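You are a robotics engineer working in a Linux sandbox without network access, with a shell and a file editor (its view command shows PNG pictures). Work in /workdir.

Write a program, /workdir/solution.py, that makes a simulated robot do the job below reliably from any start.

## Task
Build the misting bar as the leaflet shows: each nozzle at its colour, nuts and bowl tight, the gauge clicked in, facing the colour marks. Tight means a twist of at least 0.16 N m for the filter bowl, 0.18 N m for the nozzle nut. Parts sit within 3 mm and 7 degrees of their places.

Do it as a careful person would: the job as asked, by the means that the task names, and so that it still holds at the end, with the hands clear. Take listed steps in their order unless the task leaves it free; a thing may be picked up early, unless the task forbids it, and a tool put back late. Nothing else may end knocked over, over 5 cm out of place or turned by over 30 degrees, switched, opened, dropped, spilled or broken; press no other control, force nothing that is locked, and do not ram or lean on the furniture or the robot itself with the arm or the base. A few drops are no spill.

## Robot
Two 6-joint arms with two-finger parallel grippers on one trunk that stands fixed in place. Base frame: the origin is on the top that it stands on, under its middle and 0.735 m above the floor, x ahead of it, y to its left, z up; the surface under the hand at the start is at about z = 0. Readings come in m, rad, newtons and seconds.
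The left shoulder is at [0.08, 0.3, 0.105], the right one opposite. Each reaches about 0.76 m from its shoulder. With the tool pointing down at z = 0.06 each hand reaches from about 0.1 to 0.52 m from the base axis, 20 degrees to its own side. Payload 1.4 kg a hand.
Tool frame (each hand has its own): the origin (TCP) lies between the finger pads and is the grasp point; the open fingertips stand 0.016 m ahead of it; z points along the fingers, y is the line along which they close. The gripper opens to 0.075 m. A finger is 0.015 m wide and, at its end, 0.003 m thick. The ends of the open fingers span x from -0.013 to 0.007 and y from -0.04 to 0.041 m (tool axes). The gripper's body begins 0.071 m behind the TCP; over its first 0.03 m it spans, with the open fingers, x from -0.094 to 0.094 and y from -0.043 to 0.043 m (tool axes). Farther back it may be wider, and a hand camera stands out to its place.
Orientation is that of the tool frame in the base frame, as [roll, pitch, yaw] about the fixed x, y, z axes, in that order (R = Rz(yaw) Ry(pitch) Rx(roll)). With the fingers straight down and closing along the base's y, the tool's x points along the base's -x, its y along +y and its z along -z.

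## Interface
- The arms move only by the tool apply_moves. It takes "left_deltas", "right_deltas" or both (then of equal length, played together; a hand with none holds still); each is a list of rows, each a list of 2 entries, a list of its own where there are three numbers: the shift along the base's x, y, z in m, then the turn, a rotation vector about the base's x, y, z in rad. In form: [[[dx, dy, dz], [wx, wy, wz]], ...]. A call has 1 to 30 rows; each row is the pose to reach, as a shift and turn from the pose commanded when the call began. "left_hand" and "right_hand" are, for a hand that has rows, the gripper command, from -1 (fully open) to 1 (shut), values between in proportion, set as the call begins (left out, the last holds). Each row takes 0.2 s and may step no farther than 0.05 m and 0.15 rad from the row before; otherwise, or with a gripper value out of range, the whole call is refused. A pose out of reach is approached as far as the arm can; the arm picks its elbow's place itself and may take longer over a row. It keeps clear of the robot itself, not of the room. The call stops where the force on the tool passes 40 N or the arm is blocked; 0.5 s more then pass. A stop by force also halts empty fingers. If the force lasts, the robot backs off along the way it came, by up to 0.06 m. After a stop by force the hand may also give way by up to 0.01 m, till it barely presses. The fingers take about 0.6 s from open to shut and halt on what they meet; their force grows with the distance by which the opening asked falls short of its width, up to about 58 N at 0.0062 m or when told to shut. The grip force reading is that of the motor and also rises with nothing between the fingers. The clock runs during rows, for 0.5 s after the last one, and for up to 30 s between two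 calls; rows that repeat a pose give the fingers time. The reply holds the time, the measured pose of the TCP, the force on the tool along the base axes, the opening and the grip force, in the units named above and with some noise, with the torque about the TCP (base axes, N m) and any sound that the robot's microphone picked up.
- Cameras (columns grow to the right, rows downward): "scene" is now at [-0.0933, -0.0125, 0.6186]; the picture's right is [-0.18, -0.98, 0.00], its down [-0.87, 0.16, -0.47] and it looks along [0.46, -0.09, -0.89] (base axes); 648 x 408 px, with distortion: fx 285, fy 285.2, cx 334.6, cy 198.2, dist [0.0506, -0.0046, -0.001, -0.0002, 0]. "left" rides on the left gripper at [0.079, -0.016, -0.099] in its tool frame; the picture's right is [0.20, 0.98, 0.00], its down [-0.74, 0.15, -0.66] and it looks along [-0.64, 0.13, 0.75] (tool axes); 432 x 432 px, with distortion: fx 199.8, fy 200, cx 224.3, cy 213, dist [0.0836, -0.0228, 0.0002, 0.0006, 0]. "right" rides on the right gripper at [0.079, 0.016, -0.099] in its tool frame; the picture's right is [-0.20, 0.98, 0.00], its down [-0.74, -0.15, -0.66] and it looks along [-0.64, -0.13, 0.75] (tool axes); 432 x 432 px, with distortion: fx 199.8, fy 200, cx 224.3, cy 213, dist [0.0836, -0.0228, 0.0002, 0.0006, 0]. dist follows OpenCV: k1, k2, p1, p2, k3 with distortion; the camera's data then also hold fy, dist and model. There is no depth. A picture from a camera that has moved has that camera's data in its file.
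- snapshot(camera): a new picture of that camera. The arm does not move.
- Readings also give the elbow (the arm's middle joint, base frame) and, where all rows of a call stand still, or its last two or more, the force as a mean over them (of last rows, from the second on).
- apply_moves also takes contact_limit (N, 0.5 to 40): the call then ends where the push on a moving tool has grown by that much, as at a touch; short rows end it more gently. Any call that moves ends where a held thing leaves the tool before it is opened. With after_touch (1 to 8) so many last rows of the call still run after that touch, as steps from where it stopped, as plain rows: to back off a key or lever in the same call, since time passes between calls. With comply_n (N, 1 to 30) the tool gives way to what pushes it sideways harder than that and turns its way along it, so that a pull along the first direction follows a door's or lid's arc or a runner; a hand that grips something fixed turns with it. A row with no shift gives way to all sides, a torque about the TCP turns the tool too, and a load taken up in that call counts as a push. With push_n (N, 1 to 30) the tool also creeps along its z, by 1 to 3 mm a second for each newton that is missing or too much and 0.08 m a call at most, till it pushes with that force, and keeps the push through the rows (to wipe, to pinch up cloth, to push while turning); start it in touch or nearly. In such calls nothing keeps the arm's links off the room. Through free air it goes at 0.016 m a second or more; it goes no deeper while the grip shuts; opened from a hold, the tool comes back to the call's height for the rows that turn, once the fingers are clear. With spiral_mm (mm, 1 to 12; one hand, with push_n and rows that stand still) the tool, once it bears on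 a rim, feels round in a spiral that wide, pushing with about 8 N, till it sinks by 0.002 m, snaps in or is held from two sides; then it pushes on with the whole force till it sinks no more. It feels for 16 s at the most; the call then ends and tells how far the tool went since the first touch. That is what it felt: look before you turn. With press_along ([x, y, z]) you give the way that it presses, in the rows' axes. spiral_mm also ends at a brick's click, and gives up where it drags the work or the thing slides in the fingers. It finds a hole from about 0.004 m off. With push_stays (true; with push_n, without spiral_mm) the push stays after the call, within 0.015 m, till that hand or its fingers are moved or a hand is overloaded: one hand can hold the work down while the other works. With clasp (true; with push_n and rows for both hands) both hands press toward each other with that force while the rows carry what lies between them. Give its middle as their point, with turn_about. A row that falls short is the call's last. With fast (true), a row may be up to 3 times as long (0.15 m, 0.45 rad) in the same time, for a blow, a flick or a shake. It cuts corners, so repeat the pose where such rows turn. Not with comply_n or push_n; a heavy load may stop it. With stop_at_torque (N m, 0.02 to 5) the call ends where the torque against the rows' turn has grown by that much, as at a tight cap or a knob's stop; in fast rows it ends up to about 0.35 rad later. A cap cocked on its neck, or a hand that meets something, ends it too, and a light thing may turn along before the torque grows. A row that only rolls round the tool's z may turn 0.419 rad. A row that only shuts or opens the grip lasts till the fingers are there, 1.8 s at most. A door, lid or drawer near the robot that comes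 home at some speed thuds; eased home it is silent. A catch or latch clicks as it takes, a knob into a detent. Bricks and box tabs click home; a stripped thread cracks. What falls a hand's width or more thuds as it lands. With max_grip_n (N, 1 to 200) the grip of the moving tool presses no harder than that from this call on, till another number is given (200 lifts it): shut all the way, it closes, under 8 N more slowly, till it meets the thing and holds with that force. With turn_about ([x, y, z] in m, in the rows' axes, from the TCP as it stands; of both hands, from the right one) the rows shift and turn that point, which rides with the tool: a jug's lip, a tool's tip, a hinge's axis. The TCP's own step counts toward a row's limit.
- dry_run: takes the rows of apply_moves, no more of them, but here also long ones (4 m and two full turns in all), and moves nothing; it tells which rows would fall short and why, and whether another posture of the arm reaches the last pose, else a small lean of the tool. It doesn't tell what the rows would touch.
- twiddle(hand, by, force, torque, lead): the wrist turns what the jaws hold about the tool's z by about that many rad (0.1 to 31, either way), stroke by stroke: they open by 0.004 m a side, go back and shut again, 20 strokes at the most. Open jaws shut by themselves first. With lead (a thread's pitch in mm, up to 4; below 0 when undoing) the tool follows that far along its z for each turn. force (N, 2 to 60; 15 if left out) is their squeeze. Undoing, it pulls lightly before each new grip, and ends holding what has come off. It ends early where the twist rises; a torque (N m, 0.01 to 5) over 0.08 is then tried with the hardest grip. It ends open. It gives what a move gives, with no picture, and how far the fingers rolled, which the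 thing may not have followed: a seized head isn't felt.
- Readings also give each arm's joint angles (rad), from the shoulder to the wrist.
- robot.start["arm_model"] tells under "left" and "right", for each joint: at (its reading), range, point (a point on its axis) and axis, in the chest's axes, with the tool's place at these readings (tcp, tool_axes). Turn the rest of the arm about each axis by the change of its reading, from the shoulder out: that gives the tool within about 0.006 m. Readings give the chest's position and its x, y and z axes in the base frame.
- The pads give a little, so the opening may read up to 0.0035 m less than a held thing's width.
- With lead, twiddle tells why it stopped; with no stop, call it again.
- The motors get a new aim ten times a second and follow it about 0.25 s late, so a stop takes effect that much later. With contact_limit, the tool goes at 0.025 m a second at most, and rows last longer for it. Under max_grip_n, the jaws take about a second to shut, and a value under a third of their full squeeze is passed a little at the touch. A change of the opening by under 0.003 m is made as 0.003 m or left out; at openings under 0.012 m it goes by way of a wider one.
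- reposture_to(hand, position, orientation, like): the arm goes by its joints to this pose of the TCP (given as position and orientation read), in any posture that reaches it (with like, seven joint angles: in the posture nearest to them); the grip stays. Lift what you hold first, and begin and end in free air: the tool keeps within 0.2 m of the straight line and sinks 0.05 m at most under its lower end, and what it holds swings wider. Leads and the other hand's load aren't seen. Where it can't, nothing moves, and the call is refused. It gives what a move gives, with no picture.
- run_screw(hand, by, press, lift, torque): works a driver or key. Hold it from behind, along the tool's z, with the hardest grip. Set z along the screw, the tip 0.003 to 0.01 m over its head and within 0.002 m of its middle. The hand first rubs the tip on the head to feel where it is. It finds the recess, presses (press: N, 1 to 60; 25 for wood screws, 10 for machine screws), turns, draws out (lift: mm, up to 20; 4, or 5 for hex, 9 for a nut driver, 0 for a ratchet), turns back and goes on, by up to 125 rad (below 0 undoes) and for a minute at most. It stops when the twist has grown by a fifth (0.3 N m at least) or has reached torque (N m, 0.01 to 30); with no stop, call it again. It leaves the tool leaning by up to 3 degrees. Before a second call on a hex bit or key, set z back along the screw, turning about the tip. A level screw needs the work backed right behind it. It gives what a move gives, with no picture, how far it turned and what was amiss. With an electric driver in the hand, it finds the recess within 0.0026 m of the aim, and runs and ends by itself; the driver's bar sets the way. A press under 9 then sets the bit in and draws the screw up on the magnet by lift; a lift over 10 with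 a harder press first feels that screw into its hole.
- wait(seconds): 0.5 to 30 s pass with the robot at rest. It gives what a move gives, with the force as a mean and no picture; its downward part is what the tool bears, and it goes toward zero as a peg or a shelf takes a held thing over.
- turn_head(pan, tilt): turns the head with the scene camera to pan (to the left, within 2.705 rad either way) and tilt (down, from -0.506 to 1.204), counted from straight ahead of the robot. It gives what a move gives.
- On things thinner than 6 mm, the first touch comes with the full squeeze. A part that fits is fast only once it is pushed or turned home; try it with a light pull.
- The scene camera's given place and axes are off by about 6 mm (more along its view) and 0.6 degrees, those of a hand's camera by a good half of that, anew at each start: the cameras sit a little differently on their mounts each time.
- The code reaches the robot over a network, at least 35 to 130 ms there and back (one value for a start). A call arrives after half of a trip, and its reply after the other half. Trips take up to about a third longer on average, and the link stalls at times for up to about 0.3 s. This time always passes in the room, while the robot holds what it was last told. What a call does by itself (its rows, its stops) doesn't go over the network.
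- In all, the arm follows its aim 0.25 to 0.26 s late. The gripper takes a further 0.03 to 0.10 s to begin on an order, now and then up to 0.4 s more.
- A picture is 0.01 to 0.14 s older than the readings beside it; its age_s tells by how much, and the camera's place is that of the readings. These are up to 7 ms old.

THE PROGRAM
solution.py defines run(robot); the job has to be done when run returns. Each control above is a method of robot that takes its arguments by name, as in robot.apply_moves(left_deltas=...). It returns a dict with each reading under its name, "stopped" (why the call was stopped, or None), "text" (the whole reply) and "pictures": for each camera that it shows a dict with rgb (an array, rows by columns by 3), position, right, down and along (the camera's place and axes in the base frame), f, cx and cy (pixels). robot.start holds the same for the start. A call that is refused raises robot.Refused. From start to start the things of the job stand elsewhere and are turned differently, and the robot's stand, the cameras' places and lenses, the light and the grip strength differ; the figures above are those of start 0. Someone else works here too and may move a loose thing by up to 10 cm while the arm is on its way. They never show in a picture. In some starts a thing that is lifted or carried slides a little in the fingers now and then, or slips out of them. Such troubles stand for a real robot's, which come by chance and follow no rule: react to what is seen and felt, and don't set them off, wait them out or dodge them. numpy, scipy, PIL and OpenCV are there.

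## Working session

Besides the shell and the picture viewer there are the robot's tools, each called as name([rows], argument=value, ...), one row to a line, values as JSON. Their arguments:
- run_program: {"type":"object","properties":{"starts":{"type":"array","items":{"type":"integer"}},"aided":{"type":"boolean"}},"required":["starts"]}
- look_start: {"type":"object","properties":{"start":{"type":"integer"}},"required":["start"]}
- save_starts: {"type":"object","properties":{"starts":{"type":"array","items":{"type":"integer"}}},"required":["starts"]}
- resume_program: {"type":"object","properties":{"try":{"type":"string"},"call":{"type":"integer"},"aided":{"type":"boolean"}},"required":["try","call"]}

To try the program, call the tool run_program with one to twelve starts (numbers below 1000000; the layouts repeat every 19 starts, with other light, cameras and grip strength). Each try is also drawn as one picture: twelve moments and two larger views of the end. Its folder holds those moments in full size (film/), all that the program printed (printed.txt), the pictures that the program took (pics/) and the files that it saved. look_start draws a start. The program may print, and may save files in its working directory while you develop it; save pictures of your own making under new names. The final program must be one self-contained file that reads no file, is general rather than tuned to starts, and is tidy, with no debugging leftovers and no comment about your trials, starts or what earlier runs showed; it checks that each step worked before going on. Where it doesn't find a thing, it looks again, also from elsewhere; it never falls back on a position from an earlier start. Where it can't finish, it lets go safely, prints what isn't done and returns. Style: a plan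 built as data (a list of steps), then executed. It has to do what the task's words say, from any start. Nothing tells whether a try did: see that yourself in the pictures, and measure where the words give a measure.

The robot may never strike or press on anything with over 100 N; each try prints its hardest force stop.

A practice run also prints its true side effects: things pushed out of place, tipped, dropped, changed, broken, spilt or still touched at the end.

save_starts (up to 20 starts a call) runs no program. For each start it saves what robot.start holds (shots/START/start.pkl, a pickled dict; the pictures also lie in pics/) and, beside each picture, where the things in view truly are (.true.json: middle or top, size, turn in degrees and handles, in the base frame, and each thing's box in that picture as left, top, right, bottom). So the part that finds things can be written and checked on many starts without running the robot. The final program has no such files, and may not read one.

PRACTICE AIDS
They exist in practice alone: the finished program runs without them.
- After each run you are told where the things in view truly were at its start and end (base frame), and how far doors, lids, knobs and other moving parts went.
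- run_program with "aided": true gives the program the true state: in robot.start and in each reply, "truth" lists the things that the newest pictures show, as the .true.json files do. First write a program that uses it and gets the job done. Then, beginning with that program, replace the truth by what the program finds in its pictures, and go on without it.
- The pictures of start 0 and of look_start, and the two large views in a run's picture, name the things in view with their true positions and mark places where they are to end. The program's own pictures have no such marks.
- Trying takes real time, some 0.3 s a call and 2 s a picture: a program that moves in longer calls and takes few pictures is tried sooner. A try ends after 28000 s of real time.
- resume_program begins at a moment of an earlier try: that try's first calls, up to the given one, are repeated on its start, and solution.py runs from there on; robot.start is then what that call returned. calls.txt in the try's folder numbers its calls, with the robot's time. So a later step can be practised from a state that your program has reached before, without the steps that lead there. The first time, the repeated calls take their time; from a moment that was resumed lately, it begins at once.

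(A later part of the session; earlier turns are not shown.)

```bash
cd /workdir; cat src/m8_bench.py src/m9_scout.py
```

```text
from m7_plan import *  # dev
from devtrace import *  # dev

# ---------------------------------------------------------------- what the cameras tell of the bench

KIT = {SCREEN: 1, BOWL: 1, STRAINER: 4, NUT: 4, GAUGE: 1, **{kind: 1 for kind in NOZZLES.values()}}


def wood_gains(rgb):
    """Channel gains that give the board's wood its usual colour, or None if too little of it shows."""
    pixels = rgb[::4, ::4].reshape(-1, 3) + 1.0
    red, blue = np.log(pixels[:, 0] / pixels[:, 1]), np.log(pixels[:, 1] / pixels[:, 2])
    wood = (red > 0.13) & (red < 0.36) & (blue > 0.2) & (blue < 0.6) & (pixels[:, 1] > 60)
    return COLOURS[MATERIAL["wood"]] / np.median(pixels[wood], 0) if wood.sum() > 300 else None


def find_bar(view):
    """The bar and the colours of its marks from the filter's end on, found by the row of marks; or None."""
    size = np.array(view.image.shape[1::-1])
    patch = Patch(view, [], size / 2, size / 2 - 2, 1.0)
    spots = []
    for colour in MARKS:
        count, _, stats, centres = cv2.connectedComponentsWithStats(np.uint8(patch.density(colour) > 8))
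        spots += [(colour, view.at_height(patch.uv[0, 0] + centres[i], 19.4 * MM))
                  for i in range(1, count) if stats[i, cv2.CC_STAT_AREA] > 12]
    best, best_quality = None, 0.3
    for (_, first), (_, last) in itertools.permutations(spots, 2):
        if abs(norm(first - last) + PORT_Y[-1] * MM) > 0.015:
            continue
        places = np.linspace(first, last, 4)
        row = [min(spots, key=lambda s: norm(s[1] - place)) for place in places]
        marks = tuple(colour for colour, _ in row)
        if len(set(marks)) == 4 and norm(np.array([p for _, p in row]) - places, axis=1).max() < 0.012:
            R = about(Z, np.arctan2(-(first - last)[0], (first - last)[1]))
            bar = Body(bar_model(marks), Pose(places.mean(0) - R @ np.array([-35.4, np.mean(PORT_Y), 19.4]) * MM, R))
            fit = fit_body(bar, [view], [Body(board_model(), bar.pose)], stiffness([0.01, 0.01, 1e-5, 1e-4, 1e-4, 0.1]))
            if fit.quality > best_quality:
                best, best_quality = (bar, marks), fit.quality
    return best


def prior_about(point, origin, sigmas, R):
    """Information matrix for a pose at origin whose standard deviations hold at another point, along the axes R."""
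    lever = np.eye(6)
    lever[:3, 3:] = np.cross(np.eye(3), point - origin).T
    return lever.T @ stiffness(sigmas, R) @ lever


class Bench:
    """The fixed things, the loose parts, and the looking that keeps them up to date."""

    def __init__(self, robot, arms):
        self.robot, self.arms = robot, arms
        self.gains = {camera: [] for camera in ("scene", *SIDE)}
        self.parts, self.fixtures, self.backdrop = [], [Body(stand_model(), Pose())], []
        self.bar = self.board = self.marks = self.landmark = self.finder = None
        self.phantoms, self.floor, self.looks = [], 0.075, 0
        self._terrain = None, None
        self.lenses = {arm: self.view(arm.hand, robot.start["pictures"][arm.hand]) for arm in arms}

    def view(self, camera, picture):
        gains = wood_gains(picture["rgb"])
        if gains is not None and len(self.gains[camera]) < 15:
            self.gains[camera].append(gains)
        return View(picture, np.median(self.gains[camera], 0) if self.gains[camera] else 1.0)

    def lay_out(self, bar, marks):
        self.bar, self.marks, self.board = bar, marks, Body(board_model(), bar.pose)
        self.fixtures[1:] = [bar, self.board, Body(surroundings_model(), bar.pose)]
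        self.backdrop = [Body(backdrop_model(), bar.pose)]
        self.move_bar(bar.pose)

    def move_bar(self, pose):
        """Sets the bar's pose, and with it the poses of the parts on it."""
        self.bar.pose = pose
        fitted = [part for part in self.parts if part.seat]
        for part in fitted:
            part.pose = pose @ part.seat
        pieces = self.board.model.pieces + self.bar.model.pieces_at(self.board.pose.inv @ pose)
        self.landmark = Body(Model(pieces), self.board.pose)
        self.finder = Finder(Terrain([self.board, self.bar] + fitted), self.board)

    def world(self, but=None):
        return self.fixtures + self.backdrop + [part for part in self.parts if part is not but]

    def terrain(self, but=None):
        bodies = [body for body in self.world(but) if body not in self.backdrop]
        key = [self.floor] + [(body, body.pose) for body in bodies]
        if key != self._terrain[0]:
            corner = self.board.pose(np.array([TABLE_X[1], TABLE_Y[1], 0]) * MM)
            self._terrain = key, Terrain(bodies, [(corner, normal) for normal in self.board.pose.R.T[:2]], self.floor)
        return self._terrain[1]

    def overview(self):
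        """A picture from the head."""
        view = self.view("scene", self.robot.snapshot(camera="scene")["pictures"]["scene"])
        view.robot = [Body(limb_model(arm.hand, arm.q, True), Pose()) for arm in self.arms]
        return view

    def look(self, arm):
        """A picture from a hand, with the camera's pose as the calibration has it."""
        view = self.view(arm.hand, self.robot.snapshot(camera=arm.hand)["pictures"][arm.hand])
        q = inverse(arm.hand, view.pose @ arm.rig.mount.inv)
        if abs(q - arm.q).max() < 0.02:
            arm.q = q
        self.looks += 1
        view.arm, view.links, view.number = arm, arm.links, self.looks
        view.robot = [Body(hand_model(arm.width), Pose())] + [
            Body(limb_model(each.hand, each.q, each is not arm), Pose()) for each in self.arms]
        self.seat(view)
        keep(view)  # dev
        return view

    @staticmethod
    def seat(view):
        view.pose, view.robot[0].pose = view.arm.rig.camera(view.links), view.arm.rig.tool(view.links)

    def sight_fingers(self, view):
        arm, fingers = view.arm, view.robot[0]
        anchor = fingers.pose
        if not arm.finger_sightings:
            shift, middle = view.best_shift(fingers, [self.landmark], 10)
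            fingers.pose = anchor.shifted((view.ray(middle + shift) - view.ray(middle)) * 0.125)
        fit = fit_body(fingers, [view], [self.landmark], stiffness([0.003] * 3 + [0.002] * 3), anchor=anchor)
        if fit.quality > 0.5:
            R = view.pose.R
            arm.finger_sightings[view.number] = view.pose.inv(fingers.pose.p), R.T @ fit.information[:3, :3] @ R

    def calibrate(self, arm, views, search=0, sigmas=(0.008,) * 3 + (0.05,) * 3):
        """Fits the arm's calibration to what its views show of the bar, the board and its own open fingers."""
        others = [b for b in self.world() if b not in (self.bar, self.board)]
        for view in views:
            self.seat(view)
            if self.floor:
                self.sight_fingers(view)
            fit = fit_camera(view, self.landmark, others, search, sigmas)
            arm.sightings.pop(view.number, None)
            if fit.quality > 0.4 and fit.count > 100:
                arm.sightings[view.number] = view.links, view.pose, fit.information
            shot(view, [self.landmark], f"cal {fit.quality:.2f} {fit.count}")  # dev
        if arm.sightings:
            misses = arm.rig.solve(list(arm.sightings.values()), list(arm.finger_sightings.values()))
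            log("cal", arm.hand, f"{fit.quality:.2f}", fit.count, misses[-1:].round(1), len(misses), (misses > 5).sum(), misses.round(1) if len(views) > 1 else "")  # dev
        for view in views:
            self.seat(view)

    def sight(self, body, view, hiding=()):
        """The bar or the board as this view has it, which takes out what is left of the arm's errors; or None."""
        world = [b for b in self.world() if b not in (body, self.bar)] + list(hiding)
        for doubt, reaches in ((1, (6, 4, 3, 2)), (2, (16, 12, 8, 6, 4, 3, 2))):
            seen = Body((self.bar if body is self.bar else self.landmark).model, body.pose)
            sigmas = (0.002 * doubt, 0.002 * doubt, 0.001, 0.003, 0.003, 0.005 * doubt**2)
            fit = fit_body(seen, [view], world, prior_about(view.arm.tool.p, body.pose.p, sigmas, np.eye(3)), reaches, gap=3.0)
            point = body.pose.inv(view.arm.tool.p)  # dev
            log("   sight %.2f" % fit.quality, fit.count, mm(seen.pose(point) - body.pose(point)), (rotvec(seen.pose.R @ body.pose.R.T) / DEG).round(2))  # dev
            if fit.quality > 0.44:
                return seen
        return None

    def sharpness(self, arm, cameras, points):
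        """How well each camera pose would show each point, from 0 to 1."""
        lens = self.lenses[arm]
        if not lens.robot:
            lens.robot, lens.pose = [Body(hand_model(arm.OPEN), arm.rig.mount.inv)], Pose()
            grid = np.stack(np.meshgrid(*(np.arange(0, n, 4) for n in lens.image.shape[1::-1])), -1)
            free = lens.cast(lens.robot, lens.ray(grid.reshape(-1, 2)))[1].reshape(grid.shape[:2]) < 0
            lens.margin = cv2.distanceTransform(np.pad(np.uint8(free), 1), cv2.DIST_L2, 3)[1:-1, 1:-1]
        columns = []
        for some in np.array_split(points, len(points) // 40 + 1):
            local = cameras.inv(some)
            cell = np.clip(lens.pixel(local) / 4, 0, np.array(lens.margin.shape[::-1]) - 1).astype(int)
            far = norm(local, axis=-1)
            steep = (cameras.p[:, None, 2] - some[:, 2]) / far
            columns.append(np.float32(np.clip((lens.margin[cell[..., 1], cell[..., 0]] - 2) / 5, 0, 1)
                                      * np.clip((0.42 - far) / 0.2, 0, 1) * np.clip((steep - 0.35) / 0.35, 0, 1)))
        return np.hstack(columns)

    def sides(self, middle, views, world):
        """The views that show a point clearly, the nearest first."""
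        def clear(view):
            ray = middle - view.pose.p
            return (ray @ view.pose.axis > 0.05 and norm(ray) < 0.45 and view.inside(view.pixel(middle), 15)
                    and view.cast(world + view.robot, unit(ray)[None])[0][0] > norm(ray) - 0.012)
        return sorted(filter(clear, views), key=lambda view: norm(middle - view.pose.p))

    def missing(self):
        held = [arm.part for arm in self.arms if arm.part]
        return [kind for kind, count in KIT.items() if sum(p.kind is kind for p in self.parts + held) < count]

    def gone(self, part, view, shown):
        """Whether the view, which has to show this share of the part's place, has it empty. Forgets the part if so."""
        world = self.world() + [arm.part for arm in self.arms if arm.part is not None and arm is view.arm]
        if part.fast or norm(part.middle - view.pose.p) > 0.28 or exposure(view, part, world) < shown:
            return False
        evidence = judge(part, [view], world)[1]
        log("   there %.2f" % evidence, part.kind.name) if shown < 0.8 else 0  # dev
        if evidence < -0.3:
            self.parts.remove(part)
            shot(view, [part], f"gone {evidence:.2f}", part.middle)  # dev
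            compare(f"GONE {evidence:.2f}", part)  # dev
        return evidence < -0.3

    def audit(self, view):
        """Forgets the parts that the view plainly shows to be gone, and looks in it for those that are missing."""
        for part in list(self.parts):
            self.gone(part, view, 0.8)
        if self.missing():
            self.discover([view])

    def discover(self, views, earlier=()):
        """Adds the parts of the kit that are not yet known and that these views show. Returns the doubtful finds."""
        leads = [(norm(middle - view.pose.p) + 0.2 * (self.finder.ground.under(middle) > 0.015), view, middle, kinds)
                 for view in views for middle, kinds in self.finder.blobs(self.missing(), view, self.world())]
        tried, doubtful = [], []
        for _, view, middle, kinds in sorted(leads, key=lambda lead: lead[0]):
            kinds = [kind for kind in kinds if kind in self.missing()]
            if not kinds or sum(norm(middle - place) < 0.02 for place in tried) > 1:
                continue
            sides = self.sides(middle, [*views, *earlier], self.world())
            if view not in sides or any(part.model.distance(part.pose.inv(middle)[None])[0] < 0.004 for part in self.parts):
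                continue
            tried.append(middle)
            part = self.finder.identify(kinds, middle, [view] + [v for v in sides if v is not view][:2], self.world())
            if part and all(norm(part.middle - other.middle) > 0.012 for other in self.parts + self.phantoms):
                (self.parts if part.sure >= 1 else doubtful).append(part)
                shot(view, [part], f"found {part.kind.name} {part.sure:.2f}", part.middle)  # dev
                compare(f"found {part.sure:.2f}", part)  # dev
        return sorted((part for part in doubtful if part.kind in self.missing()), key=lambda part: -part.sure)

    def spots(self, part, count):
        """Free places on the board for putting the part down, spread over the reach of both arms."""
        grid = self.board.pose(np.array(list(itertools.product(range(-160, 125, 20), range(-410, 395, 20), [9]))) * MM)
        disc = np.concatenate([r * about(Z, np.arange(20) * np.pi / 10)[:, :, 0] for r in np.linspace(0, 1, 7)])
        under = [self.terrain(part).under(grid[:, None] + disc * (part.model.girth + margin)) for margin in (0.008, 0.03)]
        reach = np.array([norm((grid - shoulder(hand))[:, :2], axis=1) for hand in SIDE])
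        free = (under[0].min(1) > 0.008) & (under[1].max(1) < 0.01) & (abs(reach.min(0) - 0.28) < 0.1)
        grid, reach = grid[free], reach[:, free]
        if not len(grid):
            return grid
        chosen = [reach.max(0).argmin(), (norm(grid - part.middle, axis=1) + abs(reach.min(0) - 0.27)).argmin()]
        while len(chosen) < count:
            chosen.append((norm(grid[:, None] - grid[chosen], axis=-1).min(1) - 0.15 * norm(grid - part.middle, axis=1)).argmax())
        return grid[chosen]

    def waystations(self, part):
        """Where the part may be put down on its way: first standing or in its holes, then lying."""
        kind, standing, lying = part.kind, [], []
        for (*mouth, bore), foot in zip(kind.sockets, self.finder.sockets(kind)):
            if all(norm((other.middle - foot)[:2]) > 0.02 for other in self.parts if other is not part):
                play = min((bore - kind.stem[1]) / 2, 2.2)
                hole = Hole(self.board, np.array(mouth) * MM, min(kind.stem[0], 11) * MM, play=play * MM)
                slack, cost = (0, 1.6) if play < 1.5 else (15 if kind.round else 10, 0.9)
                standing += [Station(Pose(foot, about(Z, yaw * DEG)), slack=slack * DEG, tilt=50 * DEG, cost=cost, hole=hole)
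                             for yaw in range(0, 1 if kind.round else 360, 15)]
        for (tip, slack), (rank, spot) in itertools.product(kind.parkings, enumerate(self.spots(part, 8))):
            for yaw in range(0, 360 if tip else 1, 30) if rank < 3 or not tip else ():
                R = about(Z, yaw * DEG) @ about(Y, tip * DEG)
                pose = self.finder.ground.settled(kind.model, Pose(spot - R @ kind.model.centre, R))
                (lying if tip else standing).append(Station(pose, slack=slack * DEG, cost=1.5 if tip else 0.8))
        return standing, lying
from m8_bench import *  # dev

# ---------------------------------------------------------------- moving about and looking for things

class Scout:
    """Takes the hands from place to place and to where their cameras show what is needed."""

    def __init__(self, robot):
        self.robot = robot
        self.arms = [Arm(robot, hand) for hand in SIDE]
        self.bench, self.planner = Bench(robot, self.arms), Planner(self.arms)
        self.lookouts = self.planner.lookouts
        S.bench = self.bench  # dev

    @staticmethod
    def load(arm):
        return arm.in_hand(arm.part.model.points[::2]) if arm.part else None

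    @staticmethod
    def check(arm, stopped=None):
        """Raises a setback if the arm has lost what it held or was stopped."""
        if arm.part and (stopped and "left" in stopped or arm.width < arm.holding - 0.006):
            name, arm.part = arm.part.kind.name, None
            raise Setback(f"the {name} slipped out of the fingers", arm.tool.p)
        if stopped:
            if "blocked" in stopped:
                arm.send(arm.refuge[None])
            raise Setback(f"the {arm.hand} arm was stopped: {stopped}")

    def go(self, arm, goal, width=None):
        """Takes the arm to these joint angles by a clear way. Returns whether there was one."""
        if not arm.aim_known:
            arm.anchor()
        route = self.planner.route(arm, goal, max(width or 0, arm.width), self.bench.terrain(), self.load(arm))
        if route is not None:
            self.check(arm, arm.follow(route, 0.9, width=width))
        return route is not None

    def retire(self, arm, postures=()):
        """Raises the arm out of the way, and most of all out of the way of these postures of the other arm."""
        other = self.planner.other(arm)
        apart = np.min([self.planner.apart(arm, HOMES, other, q) for q in [other.q, *postures]], 0)
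        room = self.planner.room(arm, HOMES, arm.width, self.bench.terrain(), self.load(arm), True)
        order = np.argsort(-np.minimum(apart, 0.1), kind="stable")
        for home in HOMES[order[room[order] > 0.007]]:
            if abs(arm.q - home).max() < 0.05 or self.go(arm, home):
                return
        raise Setback(f"the {arm.hand} arm cannot get out of the way")

    def make_way(self, arm, postures, distance=0.08):
        """Sends the other arm aside if it is nearer than this to any of these postures of the arm."""
        other = self.planner.other(arm)
        if self.planner.apart(arm, postures, other, other.q).min() < distance:
            self.retire(other, postures)

    def travel(self, arm, goal, width=None):
        """Takes the arm to these joint angles, after sending the other arm aside if need be."""
        for distance in (0.08, np.inf):
            self.make_way(arm, np.linspace(arm.q, goal, 7), distance)
            if self.go(arm, goal, width):
                return
        raise Setback(f"no clear way for the {arm.hand} arm")

    def look_from_best(self, worths):
        """Takes a picture from the clear lookout that is worth most, less the way there; None if there is none."""
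        offers, most = [], max(worth.max() for worth in worths.values())
        for arm, worth in worths.items():
            q = self.lookouts[arm]
            score = worth - 0.06 * most * abs(q - arm.q).max(1)
            order = np.argsort(-score)[:200]
            room = self.planner.room(arm, q[order], arm.OPEN, self.bench.terrain())
            offers += [(score[i], arm, q[i]) for i in order[(room > 0.016) & (worth[order] > 0)][:2]]
        for _, arm, q in sorted(offers, key=lambda offer: -offer[0]):
            try:
                self.travel(arm, q, arm.OPEN)
                return self.bench.look(arm)
            except Setback as setback:
                print(setback)
        return None

    def look_at(self, point, unlike=(), arms=None):
        """A close picture of a point, from another side than these views."""
        worths = {}
        for arm in arms or self.arms:
            cameras = arm.rig.camera(self.lookouts[arm])
            worths[arm] = self.bench.sharpness(arm, cameras, point[None])[:, 0] * (1.3 - 2 * norm(cameras.p - point, axis=1))
            for view in unlike:
                worths[arm] *= np.clip(angle_between(cameras.p - point, view.pose.p - point) / (45 * DEG), 0.05, 1)
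        return self.look_from_best(worths)

    def spot_bar(self):
        """The bar and its marks as the head sees them, after moving the arms and the head if need be."""
        found = find_bar(self.bench.overview())
        for pan, tilt in ((0, 1.1), (0.45, 1.0), (-0.3, 1.0), (0.2, 0.85)):
            if found:
                break
            for arm in self.arms:
                if self.bench.bar:
                    self.retire(arm)
                else:
                    arm.anchor(HOMES[0])
            self.robot.turn_head(pan=pan, tilt=tilt)
            found = find_bar(self.bench.overview())
        if not found:
            raise Setback("the bar is not in sight", bar_moved=True)
        log("bar", mm(found[0].pose.p), rotvec(found[0].pose.R) / DEG, found[1])  # dev
        return found

    def follow_bar(self):
        """Finds the bar again on its board, first from the head and then from close by."""
        bench, views = self.bench, []
        for arm in self.arms:
            self.retire(arm)
        bench.move_bar(self.spot_bar()[0].pose)
        for _ in range(2):
            views += filter(None, [self.look_at(bench.bar.pose(np.array([-0.02, 0, 0.05])), views,
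                                                [arm for arm in self.arms if not arm.part])])
        bar = Body(bench.bar.model, bench.bar.pose)
        fit = fit_body(bar, views, bench.world(), stiffness([0.01, 0.01, 1e-5, 1e-4, 1e-4, 0.1]), (14, 10, 6, 4, 3, 2))
        if fit.quality > 0.45:
            bench.move_bar(bar.pose)

    def ground(self):
        """Points all over the table where a part may lie, and how likely each is."""
        grid = np.array(list(itertools.product(range(-400, 200, 30), range(-470, 510, 30), [15]))) * MM
        ground = self.bench.board.pose(grid)
        free = Terrain(self.bench.fixtures).under(ground) < 0.03
        return ground[free], np.where((grid[free, 0] > -0.26) & (abs(grid[free, 1]) < 0.48), 1.0, 0.15)

    def shown(self, view, ground):
        """How well the view shows each point of the ground."""
        rays = ground - view.pose.p
        open_ = view.cast(self.bench.world() + view.robot, unit(rays))[0] > norm(rays, axis=1) - 0.015
        return self.bench.sharpness(view.arm, view.pose[None], ground)[0] * open_

    def novelty(self, arm, views):
        """How unlike the postures of these views each lookout is."""
        novelty = np.ones(len(self.lookouts[arm]))
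        for view in views:
            if view.arm is arm:
                off = (self.lookouts[arm] - view.links) / [0.6, 0.8, 0.8, 0.6, 0.5, 1.2]
                novelty *= 1 - 0.9 * np.exp(-(off**2).sum(1))
        return novelty

    def survey(self):
        """Calibrates each arm on the bar, then looks over the whole bench for the parts."""
        bench = self.bench
        bench.lay_out(*self.spot_bar())
        for arm in self.arms:
            arm.sightings.clear()
        along_bar = bench.bar.pose(np.array(list(itertools.product((-35, 10), range(-190, 190, 30), [50]))) * MM)
        views, (ground, unseen) = [], self.ground()
        for arm in self.arms:
            q = self.lookouts[arm]
            cameras, height = arm.rig.camera(q), forward(arm.hand, q).p[:, 2]
            of_bar, of_ground = (bench.sharpness(arm, cameras, points) for points in (along_bar, ground))
            own = np.clip(0.6 + 4 * SIDE[arm.hand] * ground[:, 1], 0, 1)
            for _ in range(14):
                if len(arm.sightings) < 5:
                    worth = of_bar.mean(1) * (height > (0.125 if arm.sightings else 0.17)) * self.novelty(arm, views)
                else:
                    worth = of_ground @ np.float32(unseen * own) * self.novelty(arm, views)
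                    if worth.max() < 4:
                        break
                view = self.look_from_best({arm: worth})
                if view:
                    views.append(view)
                    bench.calibrate(arm, [view], 32 if len(arm.sightings) < 3 else 12)
                    unseen *= 1 - self.shown(view, ground)
            bench.calibrate(arm, [view for view in views if view.arm is arm])
            if len(arm.sightings) < 4:
                raise Setback(f"the {arm.hand} arm could not be calibrated")
            log("rig", arm.rig.x[:6] / DEG, mm(arm.rig.x[6:12]), arm.rig.x[12:15] / DEG, mm(arm.rig.x[15:18]))  # dev
        self.search(KIT, ground, unseen, views, bench.discover(views), 10)
        bench.floor = 0.0

    def search(self, kinds, ground, unseen, views, doubtful, looks):
        """Looks at doubtful finds and at the unseen ground until no part of these kinds is missing."""
        bench, examined = self.bench, []
        sight = functools.lru_cache(None)(lambda arm: bench.sharpness(arm, arm.rig.camera(self.lookouts[arm]), ground))
        for _ in range(looks):
            wanted = [kind for kind in bench.missing() if kind in kinds]
            log("missing", [k.name for k in wanted], len(doubtful))  # dev
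            if not wanted:
                return
            doubtful = [part for part in doubtful
                        if part.kind in wanted and sum(norm(part.middle - place) < 0.02 for place in examined) < 2]
            if doubtful:
                examined.append(doubtful.pop(0).middle)
                view = self.look_at(examined[-1], bench.sides(examined[-1], views, bench.world())[:2])
            else:
                view = self.look_from_best({arm: sight(arm) @ np.float32(unseen) * self.novelty(arm, views)
                                            for arm in self.arms})
            if view:
                unseen = unseen * (1 - 0.9 * self.shown(view, ground))
                doubtful = bench.discover([view], views) + doubtful
                views = views[-20:] + [view]

    def search_again(self, kind, place=None):
        """Looks for a part that has gone missing, first around the place where it was last seen."""
        ground, unseen = self.ground()
        if place is not None:
            unseen = unseen * (0.1 + 1 / (1 + (norm((ground - place)[:, :2], axis=1) / 0.09) ** 4))
        self.search([kind], ground, unseen, [], [], 30)
```

```bash
cd /workdir; for d in runs/016_*; do echo $d $(stat -c %y $d/log.txt | cut -c12-19) $(ls -tr $d/views | head -1 | xargs -I{} stat -c %y $d/views/{} | cut -c12-19) $(tail -2 $d/log.txt | head -1 | cut -c1-30); done; cat src/devtrace.py; du -sh runs; df -h /workdir | tail -1
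```

```text
runs/016_start10 02:31:56 01:51:03 [493 923s c91] undone ['red no
runs/016_start12 02:37:38 01:51:18 [739 1612s c140] undone ['bowl
runs/016_start14 02:24:58 01:50:46 [547 1042s c89] undone ['strai
runs/016_start16 02:22:12 01:50:48 [501 1020s c100] undone ['stra
runs/016_start18 02:24:34 01:51:25 [482 978s c93] undone ['strain
runs/016_start20 02:36:08 01:51:21 [862 1410s c102] undone ['red
runs/016_start21 03:37:48 01:51:04 [1459 2606s c165] undone ['str
runs/016_start22 02:16:26 01:50:47 [386 724s c112] undone ['red n
runs/016_start34 04:43:36 01:51:25 [2097 3630s c250] undone ['nut
runs/016_start36 02:52:26 01:50:48 [956 1705s c163] undone ['gree
runs/016_start5 02:22:07 01:51:03 [567 1316s c109] undone ['bowl
runs/016_start8 02:29:59 01:51:03 [714 1730s c134] undone ['bowl
# development only: logging, overlays, truth comparison
import pickle,time,os,sys,copy
from m2_vision import *
np.set_printoptions(precision=3,suppress=True,linewidth=220)
class S: tiles=[]; views=[]; truth={}; clock=0; f=None; t0=time.time(); page=0; offset=np.zeros(3); calls=0; on=False; verbose=False
def log(*a):
    if not S.on: return
    if S.f is None: S.f=open('log.txt','w')
    print(f'[{S.calls} {S.clock:.0f}s c{time.process_time():.0f}]',*a,file=S.f,flush=True)
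def mm(x): return (np.asarray(x)*1e3).round(1)
def draw(v,items,crop,size):
    im=np.clip(v.image,0,255).astype(np.uint8); x,y,r=[int(round(a)) for a in crop]; x=min(max(x,0),im.shape[1]-1); y=min(max(y,0),im.shape[0]-1)
    im=cv2.copyMakeBorder(im,r,r,r,r,0)[y:y+2*r,x:x+2*r]; o=np.array([x-r,y-r]); scale=size/(2*r); im=cv2.resize(im,(size,size),interpolation=cv2.INTER_CUBIC)
    for uv,c in items:
        for u in uv: cv2.circle(im,tuple(int(x) for x in np.round(np.clip(((u-o+.5)*scale-.5),-9e3,9e3)*8)),5,c,-1,cv2.LINE_AA,3)
    return im
def shot(v,bodies,label,centre=None,radius=.04,size=256):
    if not S.on: return
    crop=(216,216,216) if centre is None else (*v.pixel(centre),min(radius*v.focal[0]/max((centre-v.pose.p)@v.pose.axis,.05),216))
    im=draw(v,[(v.pixel(b.pose(v.outline(b,list(bodies),3.).points)),c) for b,c in zip(bodies,[(255,0,255)]+[(0,255,255)]*20)],crop,size)[::-1,::-1].copy()
    for col,w in (((0,0,0),3),((255,255,0),1)): cv2.putText(im,f'{S.calls} {label}',(3,13),0,.42,col,w,cv2.LINE_AA)
    os.makedirs('tiles',exist_ok=True); cv2.imwrite(f'tiles/{S.page:04d}_{S.calls:04d}_{label.split()[0]}.jpg',im[:,:,::-1],[1,92]); S.page+=1
def keep(v):
    if not S.on: return
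    os.makedirs('views',exist_ok=True); w=copy.copy(v); w.arm=None; w.hand=v.arm.hand; w.width=v.arm.width; w.image=None; w.raw=S.raw; w.gains=(v.image.sum((0,1))/S.raw.sum((0,1),dtype=np.float64)); w.truth=dict(S.seen); w.x=v.arm.rig.x.copy(); w.mount=v.arm.rig.mount
    w.state=[(p.kind.name,p.pose,p.seat) for p in S.bench.parts]; w.bar=S.bench.bar.pose; w.board=S.bench.board.pose; w.held=(v.arm.part.kind.name,v.arm.in_hand) if v.arm.part else None; w.offset=S.offset
    pickle.dump(w,open(f'views/{S.calls:04d}.pkl','wb'))
NAME={'thimble strainer':'strainer','nozzle nut':'nut','filter screen':'screen','filter bowl':'bowl','pressure gauge':'gauge'}
RED=[(376,-8),(376,-58),(326,-58),(326,42),(376,42),(376,-58),(326,242),(376,-108),(376,-8),(376,-108),(376,-108),(376,-108),(376,-8),(376,192),(376,-8),(376,42),(376,-58),(376,-108),(376,-108)]
def to_true(): return Pose(np.r_[RED[int(os.getcwd().split('start')[-1].split('_')[0])%19],0]*1e-3)@S.bench.board.pose.inv
def compare(tag,part,pose=None):
    if not S.on: return
    pose=to_true()@(pose or part.pose); m=pose(part.model.centre); T=[t for t in list(S.seen.values())+list(S.truth.values()) if NAME.get(t['name'],t['name'].replace('mist ',''))==part.kind.name]
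    t=min(T,key=lambda t:norm(np.array(t['centre'])-m)+(0 if t in S.seen.values() else .03)) if T else None
    log(tag,part.kind.name,mm(m),'tip %.0f'%(angle_between(pose.axis,Z)/DEG),*(('| err',mm(m-t['centre']),'tilt',t['tilt'],'yaw',t['yaw'],'true',mm(t['centre'])) if t else ()))
class Spy:
    def __init__(s,robot):
        S.robot=s; s.robot=robot; s.start=robot.start; s.Refused=robot.Refused; S.on=True; S.seen={}; s.take(robot.start)
    def take(s,r):
        S.clock=r.get('clock',S.clock)
        if r.get('pictures'):
            S.raw=list(r['pictures'].values())[0]['rgb']; T=r.get('truth') or []
            S.seen={i:t for i,t in enumerate(T)}
            for t in T: S.truth[t['name'],round(t['centre'][0],2),round(t['centre'][1],2)]=t
    def __getattr__(s,n):
        def f(**k):
            r=getattr(s.robot,n)(**k); S.calls+=1; s.take(r); S.last=r
            extra=[l for l in r.get('text','').split('\n') if l and l.split(':')[0] not in s.start and not l.startswith(('left_','right_','stop')) and 'joints allow' not in l]
            if r.get('stopped') or (extra and n!='snapshot'): log('  <'+n+'>',(r.get('stopped') or '').split('; the comm')[0],' / '.join(extra)[:300])
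            return r
        return f
S.rec=[]
def record(arm):
    if S.on: S.rec.append((S.calls,arm.hand,arm.aim.copy(),arm.q.copy(),arm.force,arm.moment,arm.width))
def _ids():
    import m8_bench as B
    D={'kind '+k.name:k for k in B.KIT}; D.update({'model '+k.name:k.model for k in B.KIT}); D['robot']=S.robot; return D
def checkpoint(job,name):
    if not S.on: return
    log("=====",name)
    if not job.plan: return
    ids={id(v):k for k,v in _ids().items()}; b=job.bench; keep=b._terrain,b.finder; b._terrain=None,None; b.finder=None
    class P(pickle.Pickler):
        def persistent_id(s,o): return ids.get(id(o))
    os.makedirs('ckpt',exist_ok=True); P(open(f'ckpt/{S.calls:04d}.pkl','wb')).dump((job,S.truth,S.calls)); b._terrain,b.finder=keep
    pickle.dump(S.rec,open('rec.pkl','wb'))
def restore(path):
    ids=_ids()
    class U(pickle.Unpickler):
        def persistent_load(s,k): return ids[k]
    job,S.truth,S.calls=U(open(path,'rb')).load(); S.bench=job.bench; job.bench.move_bar(job.bench.bar.pose); return job
7.1G	runs
/dev/vda        252G  9.6G   72G  12% /
```

```bash
cd /workdir; cat src/m7_plan.py
```

```text
from m6_arm import *  # dev

# ---------------------------------------------------------------- planning: clearances, routes, grasps

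@functools.lru_cache(None)
def hand_points(width, fine=False):
    """Points all over the hand at an opening in mm, and the clearance that each must keep."""
    sections = np.array([(s[0][2], s[0][0], s[3][0], s[0][1], s[3][1]) for s in FINGER_SECTIONS[::-1]], float)
    points = []
    for z in range(16, -69, -2) if fine else (16, 9, 1, -10, -23, -36, -52, -68):
        back, front, inner, outer = (np.interp(z, sections[:, 0], column) for column in sections.T[1:])
        points += [(x, side * (width / 2 + y), z) for side in (-1, 1) for y in (inner, outer)
                   for x in np.linspace(back, front, int((front - back) / (2 if fine else 7 - z / 10)) + 2)]
    points += itertools.product(np.linspace(-96, 8, 6), np.linspace(-45, 45, 5), [-70])
    points += itertools.product((-96, -44, 8), (-45, 0, 45), (-100, -135, -170))
    points += itertools.product((40, 70, 96), (-36, 0, 36), (-76, -100, -130))
    points = np.array(points) * MM
    return points, (np.interp(points[:, 2], [-0.06, 0.016], [6, 0.3]) + np.interp(points[:, 0], [-0.09, -0.03], [6, 0])) * MM


def balls(hand, q):
    """The arm as balls, from the shoulder to the fingertips: centres and radii."""
    tool, (root, elbow, forearm, wrist) = chain(hand, q)
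    centres = [root, (2 * root + elbow) / 3, (root + 2 * elbow) / 3, elbow, (elbow + forearm) / 2, forearm, wrist,
               tool([-0.044, 0, -0.1]), tool([0.079, 0, -0.099]), tool([-0.02, 0, -0.04]), tool.p]
    return np.stack(centres, -2), np.array([50, 45, 45, 55, 50, 50, 45, 60, 30, 50, 30]) * MM


def self_room(hand, q):
    """Distance of the hand's corners from its own upper arm, the column and the feet of the arms."""
    def from_rod(a, b):
        a, way = np.atleast_2d(a)[:, None], np.atleast_2d(b - a)[:, None]
        share = np.clip(((corners - a) * way).sum(-1) / (way**2).sum(-1), 0, 1)
        return norm(corners - a - share[..., None] * way, axis=-1)

    tool, (root, elbow, *_) = chain(hand, q)
    half = np.array([(-5, 34, -6), (-35, 22, -44), (-78, 50, -63), (-6, 48, -64), (-46, 20, -126)])
    corners = tool(np.r_[half, half * [1, -1, 1], [(81, -17 * SIDE[hand], -118), (42, -19 * SIDE[hand], -95)]] * MM)
    beyond = abs(np.stack([corners[..., 0] - 0.06, abs(corners[..., 1]) - 0.3, corners[..., 2]], -1)) - [0.053, 0.122, 0.079]
    return np.min([from_rod(root, elbow) - 0.065, from_rod(0.018 * X, np.array([-0.198, 0, 0.5])) - 0.064,
                   norm(np.maximum(beyond, 0), axis=-1) + np.minimum(beyond.max(-1), 0)], (0, 2))


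@dataclass
class Grasps:
    """The ways to hold a kind of part: tool poses in its frame, with width, tilt from its axis, style and cost."""
    tool: Pose
    width: np.ndarray
    tilt: np.ndarray
    style: np.ndarray
    cost: np.ndarray


@functools.lru_cache(None)
def grasps_of(kind):
    rows, style = [], 0
    for width, level, overs in kind.holds:
        pads = hand_points(round(width), True)[0]
        for spin, over in itertools.product((0,) if kind.round else (0, 180), overs):
            style += 1
            for tilt in np.arange(-175, 181, 5) * DEG:
                R = about(Z, spin * DEG) @ about(Y, -tilt) @ DOWN
                tool = Pose(level * MM * Z + R @ np.array([-1, 0, over - 16]) * MM, R)
                if kind.model.distance(np.r_[tool(pads), tool(pads) - 3 * MM * Z]).min() > -0.8 * MM:
                    rows.append((tool.p, R, width * MM, tilt, style, 0.5 * (1 - over / overs[0])))
    p, R, *rest = map(np.array, zip(*rows))
    return Grasps(Pose(p, R), *rest)


@dataclass(eq=False)
class Hole:
    """Where a part's foot goes in: the mouth in the frame of a body, how far below the mouth the part is let go,
    the heights above the mouth at which the foot is lined up, how far off the middle it may be, and the part
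    that has to be there already."""
    body: Body
    mouth: np.ndarray
    depth: float
    hovers: tuple = (0.004,)
    play: float = 0.0008
    under: Part = None


@dataclass(eq=False)
class Station:
    """A pose in which a part is taken or put.

    lift: the straight way up from it. slack: how far the part may lean when let go there.
    tilt: how far the tool may lean from the part's axis. gap: how much wider than the part the fingers open."""
    pose: Pose
    lift: float = 0.02
    slack: float = 0.0
    tilt: float = np.pi
    cost: float = 0.0
    gap: float = 0.013
    hole: Hole = None

    @property
    def rise(self):
        """How much farther the shoulder swings the hand up after the lift."""
        return max(self.hole.hovers[0] + 0.01, 0.03) if self.hole else 0.04 - self.lift


class Planner:
    """Finds clear routes, grasps, and places to put a part down for a better grasp."""

    TRANSIT = 0.075
    EFFORT = np.array([1.5, 1.5, 1.2, 0.8, 0.8, 0.6])

    def __init__(self, arms):
        self.arms = arms
        self.lookouts = {arm: self.postures(arm.hand) for arm in arms}

    @staticmethod
    def postures(hand, count=5000):
        """A stock of postures with the hand above everything on the bench."""
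        swing, reach, height, tilt, lean, roll = np.random.default_rng(0).uniform(
            (-1.5, 0.1, 0.11, -0.3, -0.4, -1.9), (1.6, 0.56, 0.24, 0.9, 0.4, 1.9), (count, 6)).T
        facing = about(Z, SIDE[hand] * swing)
        place = shoulder(hand) * [1, 1, 0] + facing[:, :, 0] * reach[:, None] + np.outer(height, Z)
        q = inverse(hand, Pose(place, facing @ about(Y, -tilt) @ about(X, lean) @ about(Z, roll) @ DOWN))
        return q[joint_room(q) > 0.12]

    def other(self, arm):
        return self.arms[arm is self.arms[0]]

    @staticmethod
    def hand_room(arm, q, width, terrain, load=None):
        """Clearance to spare over the bench in each of these postures, with the points of a load in the tool's frame."""
        points, margins = hand_points(round(width / MM))
        if load is not None:
            points, margins = np.r_[points, load], np.r_[margins, np.zeros(len(load))]
        shell = balls(arm.hand, q)[0][:, 4:7, None] + 0.055 * np.array([X, Y, -Y, -Z])
        return np.minimum((terrain.clearance(arm.rig.tool(q)(points)) - margins).min(-1), terrain.clearance(shell).min((1, 2)))

    def body_room(self, arm, q, terrain, others=False, leeway=0.0):
        """Clearance to spare from the walls and the robot itself in each of these postures.

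        others: whether the other arm counts where it is now, rather than out of the way."""
        (centres, radii), other = balls(arm.hand, q), self.other(arm)
        spare = [((point - centres[:, 1:]) @ normal - radii[1:]).min(1) - 0.02 for point, normal in terrain.walls]
        apart = self.apart(arm, q, other, other.q if others else HOMES[0])
        return np.min(spare + [self_room(arm.hand, q) - 0.008 * (1 - leeway), apart - 0.04 + 0.008 * leeway], 0)

    def room(self, arm, q, width, terrain, load=None, others=False):
        return np.minimum(self.hand_room(arm, q, width, terrain, load), self.body_room(arm, q, terrain, others))

    @staticmethod
    def apart(arm, q, other, other_q):
        """Distance of one arm in each of these postures from the other arm in one posture."""
        centres, radii = balls(arm.hand, q)
        return (norm(centres[:, :, None] - balls(other.hand, other_q)[0], axis=-1) - radii[:, None] - radii).min((1, 2))

    def route(self, arm, goal, width, terrain, load=None):
        """Joint waypoints that take the arm clear of everything to the goal, or None."""
        ends = np.array([arm.links, goal])
        if self.body_room(arm, ends[1:], terrain, True, 1.0)[0] < -0.006:
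            return None
        tools, spare = arm.rig.tool(ends), self.room(arm, ends, width, terrain, load, True)
        tips = np.vstack([hand_points(round(width / MM))[0][::3]] + [load] * (load is not None))
        lowest = tools(tips)[..., 2].min(1)

        def clear(q, want):
            poses = arm.rig.tool(q)
            away = poses.p[:, None] - tools.p
            floor = np.minimum((lowest - 0.01 + np.maximum(norm(away[..., :2], axis=-1) - 0.025, 0)).min(1), self.TRANSIT)
            need = np.minimum((spare - 2 * MM + 0.1 * norm(away, axis=-1)).min(1), want)
            return (poses(tips)[..., 2].min(1) >= floor) & (self.room(arm, q, width, terrain, load, True) >= need)

        def passable(a, b, want):
            path = subdivided(arm.hand, np.array([a, b]), 0.012, 0.08)
            return clear(path[::4], want).all() and clear(path, want).all()

        lifts = [ends - SHOULDER * angle for angle in (0.07, 0.15, 0.26, 0.42)]
        lifts += [arm.rig.joints(tools.shifted(rise * Z)) for rise in (0.02, 0.045, 0.08, 0.13)]
        stock = self.lookouts[arm]
        detours = stock[np.argsort(norm((stock[:, None] - ends) * self.EFFORT, axis=-1).sum(1))[:400:6]]
        for want, extra in itertools.product((0.016, 0.007), ([], [detours, HOMES])):
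            nodes = np.vstack(lifts + extra)
            nodes = nodes[joint_room(nodes) >= min(joint_room(ends).min(), 0.02)]
            nodes = np.vstack([ends, nodes[clear(nodes, want)] if len(nodes) else nodes])
            costs, checked = norm((nodes[:, None] - nodes) * self.EFFORT, axis=-1) + 0.05, set()
            for _ in range(400):
                before = dijkstra(costs, indices=1, return_predecessors=True)[1]
                if before[0] < 0:
                    break
                way = [0]
                while way[-1] != 1:
                    way.append(before[way[-1]])
                for leg in sorted(set(zip(way, way[1:])) - checked, key=min):
                    checked.add(leg)
                    if not passable(*nodes[list(leg)], want):
                        costs[leg] = costs[leg[::-1]] = 0
                        break
                else:
                    return nodes[way[1:]]
        return None

    def rate(self, arm, tools, width, station, terrain, leeway=0.0):
        """Cost of using each of these tool poses at the station; infinite where the arm cannot.

        leeway, from 0 to 1, eats into the safety margins."""
        cost = np.full(len(tools.p), np.inf)
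        i = np.flatnonzero((tools.axis[:, 2] < 0.1 * leeway - 0.35) & (abs(tools.R[:, 2, 1]) < 0.65))
        if not len(i):
            return cost
        q, lifted = arm.rig.joints(tools[i]), arm.rig.joints(tools[i].shifted(station.lift * Z))
        reach = np.minimum(joint_room(q), joint_room(lifted) + 0.04)
        i, q, lifted, reach = (values[reach > 0.09 - 0.05 * leeway] for values in (i, q, lifted, reach))
        raised = lifted - np.outer(station.rise / norm((tools.p[i] - shoulder(arm.hand))[:, :2], axis=1), SHOULDER)
        for each in np.unique(width[i]):
            k = width[i] == each
            spare = np.min([self.hand_room(arm, q[k], each + station.gap, terrain) + 0.003 * leeway]
                           + [self.body_room(arm, at[k], terrain, False, leeway) for at in (q, lifted, raised)], 0)
            lean = angle_between(tools.axis[i[k]], -Z)
            cost[i[k]] = (np.where(spare > 0, 0.8 * np.exp(-np.maximum(spare, 0) / 0.002), np.inf)
                          + 1.5 * np.exp(-reach[k] / 0.15) + 0.8 * lean**2 + 3 * tools.R[i[k], 2, 1] ** 2
                          + 0.05 * q[k, 5] ** 2 + 0.5 * (q[k, 4] - np.pi / 2) ** 2)
        return cost

    @staticmethod
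    def spins(kind, pose, count=24):
        """The poses that are the same to this kind of part, beginning with the one whose y is level."""
        if not kind.round:
            return Pose(pose.p[None], pose.R[None])
        level = turn_onto(Z, pose.axis) @ about(Z, np.arctan2(pose.axis[1], pose.axis[0]))
        return Pose(np.tile(pose.p, (count, 1)), level @ about(Z, np.arange(count) * 2 * np.pi / count))

    def options(self, arm, kind, station, terrain, leeway):
        """For each grasp of the kind, its least cost at the station and the tool pose that has it."""
        grasps, spins = grasps_of(kind), self.spins(kind, station.pose, 72 if leeway else 24)
        tools = spins[:, None] @ grasps.tool
        usable = np.broadcast_to(abs(grasps.tilt) <= station.tilt + 1e-6, tools.p.shape[:2])
        cost, widths = np.full(usable.shape, np.inf), np.broadcast_to(grasps.width, usable.shape)
        cost[usable] = self.rate(arm, tools[usable], widths[usable], station, terrain, leeway)
        return cost.min(0), tools[cost.argmin(0), np.arange(cost.shape[1])]

    def first_leg(self, kind, source, goal, tiers, options, shunned):
        """The arm, grasp, tool pose and station of the first carry on the best way from source to goal, or None.

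        tiers: groups of stations on the way, each tried only if those before offer no good way.
        options: gives each arm's options at a station. shunned: (arm, tool pose) of grasps that have failed."""
        grasps = grasps_of(kind)
        leaning = abs((grasps.tilt[:, None] - grasps.tilt + np.pi) % (2 * np.pi) - np.pi)
        leaning[grasps.style[:, None] != grasps.style] = np.inf
        stations, takes, puts, leg = [], [], [], None
        for good, tier in zip((3.5, 7.0, np.inf), itertools.chain([[source, goal]], tiers)):
            for station in tier:
                found = options(station)
                penalty = np.where(leaning <= station.slack + 1e-6, 2.5 * np.minimum(leaning, 1), np.inf)
                stations.append(station)
                takes.append(np.array([cost + grasps.cost for cost, _ in found]))
                puts.append(np.array([(cost + penalty).min(1) + station.cost for cost, _ in found]))
                if station is source:
                    tools = [tool for _, tool in found]
                    for arm, tool in shunned:
                        a = self.arms.index(arm)
                        takes[0][a] += 1.5 * (norm(tools[a].minus(tool)[:, 3:], axis=1) < 12 * DEG)
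            legs = np.array([[(take + put).min() for put in puts] for take in takes])
            rest = np.where(np.arange(len(stations)) == 1, 0, np.inf)
            for _ in range(3):
                rest[2:] = (legs + rest).min(1)[2:]
            best = (legs[0] + rest).argmin()
            total = legs[0, best] + rest[best]
            if total < np.inf:
                a, g = np.unravel_index((takes[0] + puts[best]).argmin(), takes[0].shape)
                leg = self.arms[a], g, tools[a][g], stations[best]
                S.total = total  # dev
            if total < good:
                break
        return leg

    def way(self, part, goal, tiers, terrain, shunned):
        """The first carry for a part, with the width to which the fingers open; or None.

        Where no square grasp fits, the fingers come askew and turn the part as they close."""
        kind = part.kind
        centre = part.pose(kind.holds[0][1] * MM * Z)
        options = functools.lru_cache(None)(
            lambda station, leeway: [self.options(arm, kind, station, terrain, leeway) for arm in self.arms])
        for leeway, skew in ((0, 0), (0.5, 0), (1, 0), (1, 25), (1, -25), (1, 45), (1, -45)):
            source = Station(part.pose.turned(about(Z, skew * DEG), centre), gap=0.013 + 0.0003 * abs(skew) * kind.round)
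            leg = self.first_leg(kind, source, goal, tiers, lambda s: options(s, leeway * (s in (source, goal))), shunned)
            if leg:
                arm, grasp, tool, station = leg
                width = grasps_of(kind).width[grasp]
                S.grasp = grasp, leeway, skew  # dev
                return arm, tool, width, min(width + source.gap, arm.OPEN), station
        return None

    def put_pose(self, arm, station, terrain):
        """The best tool pose for putting the held part at the station, or None."""
        kind, in_hand = arm.part.kind, arm.in_hand
        leans = np.arange(-station.slack, station.slack + 1e-6, 5 * DEG)
        tools = self.spins(kind, station.pose)[:, None] @ Pose(np.zeros((len(leans), 3)), about(in_hand.R[1], leans)) @ in_hand.inv
        tools = Pose(tools.p.reshape(-1, 3), tools.R.reshape(-1, 3, 3))
        if not station.hole:
            parts = tools @ in_hand
            tools = tools.shifted((station.pose(kind.model.centre) - parts(kind.model.centre)) * [1, 1, 0])
            points = (tools @ in_hand)(kind.model.points)
            tools = tools.shifted(Z * (terrain.under(points) - points[..., 2]).max(1)[:, None])
        for leeway in (0.0, 0.5, 1.0):
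            cost = self.rate(arm, tools, np.full(len(tools.p), arm.width), station, terrain, leeway)
            cost += 2.5 * np.tile(abs(leans), len(cost) // len(leans)) + 0.15 * norm(tools.minus(arm.tool)[:, 3:], axis=1)
            if cost.min() < np.inf:
                return tools[cost.argmin()]
        return None

    def stroke(self, kind, foot, terrain):
        """The arm and tool poses of the best clockwise stroke for screwing a part down, or None."""
        (width, level, *_), best = kind.turning, (0, None)
        for arm, tilt in itertools.product(self.arms, (0, 5, 10, 15, 20)):
            outward = foot - shoulder(arm.hand)
            yaws = np.arctan2(outward[1], outward[0]) + np.arange(100, -101, -5) * DEG
            R = about(Y, -tilt * DEG) @ DOWN
            tools = Pose(foot, about(Z, yaws)) @ Pose((level + 6) * MM * Z + R @ np.array([-1, 0, -10]) * MM, R)
            q = arm.rig.joints(tools)
            free = joint_room(q) > 0.12
            if free.any():
                raised = q[free] - SHOULDER * 0.04 / norm(outward[:2])
                free[free] = np.minimum(self.room(arm, q[free], (width + 14) * MM, terrain) - 0.004,
                                        self.body_room(arm, raised, terrain)) > 0
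                run = max(np.split(np.arange(len(q)), np.flatnonzero(~free)), key=len)
                run = run[free[run]]
                if len(run) > 8 and 5 * len(run) - 3 * tilt + 100 > best[0]:
                    best = 5 * len(run) - 3 * tilt + 100, (arm, tools[run])
        return best[1]
```

```bash
cd /workdir; grep -E "=====|!!!" runs/016_start34/log.txt | cut -c1-110 | head -70
```

```text
[0 0s c0] ===== survey
[60 135s c29] ===== screen in the filter head
[120 254s c40] ===== bowl screwed over the screen
[122 260s c42] !!! the bowl has moved
[123 262s c42] ===== bowl screwed over the screen
[142 293s c45] !!! the bowl is not where it was
[142 293s c45] ===== bowl screwed over the screen
[158 328s c48] !!! the fingers missed the bowl
[159 330s c48] ===== bowl screwed over the screen
[193 374s c53] ===== bowl screwed over the screen
[228 502s c54] ===== strainer in the red port
[256 542s c57] ===== strainer in the yellow port
[298 610s c60] ===== strainer in the green port
[342 679s c64] ===== strainer in the blue port
[352 698s c65] !!! the strainer cannot be put there as it is held
[359 710s c65] ===== strainer in the blue port
[391 761s c69] ===== red nozzle on its strainer
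[450 870s c76] ===== yellow nozzle on its strainer
[486 924s c82] ===== green nozzle on its strainer
[531 992s c88] ===== blue nozzle on its strainer
[562 1038s c93] ===== nut screwed over the red nozzle
[605 1110s c98] !!! the bar has moved
[612 1129s c100] ===== nut screwed over the red nozzle
[614 1134s c102] !!! the nut is not where it was
[614 1134s c102] ===== nut screwed over the red nozzle
[793 1448s c119] !!! the nut does not go in
[800 1459s c120] ===== nut screwed over the red nozzle
[947 1688s c134] !!! the nut does not go in
[954 1697s c134] ===== nut screwed over the red nozzle
[1147 2024s c150] !!! the nut does not go in
[1155 2034s c151] ===== nut screwed over the red nozzle
[1306 2276s c169] !!! the nut does not go in
[1313 2285s c170] ===== nut screwed over the red nozzle
[1472 2551s c188] !!! the nut does not go in
[1479 2562s c188] ===== nut screwed over the red nozzle
[1651 2856s c205] !!! the nut does not go in
[1658 2866s c205] ===== nut screwed over the red nozzle
[1875 3235s c229] !!! the nut does not go in
[1882 3245s c229] ===== nut screwed over the red nozzle
[2089 3614s c249] !!! the nut does not go in
[2096 3624s c250] ===== clearing the hands
[2097 3630s c250] ===== clearing the hands
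```

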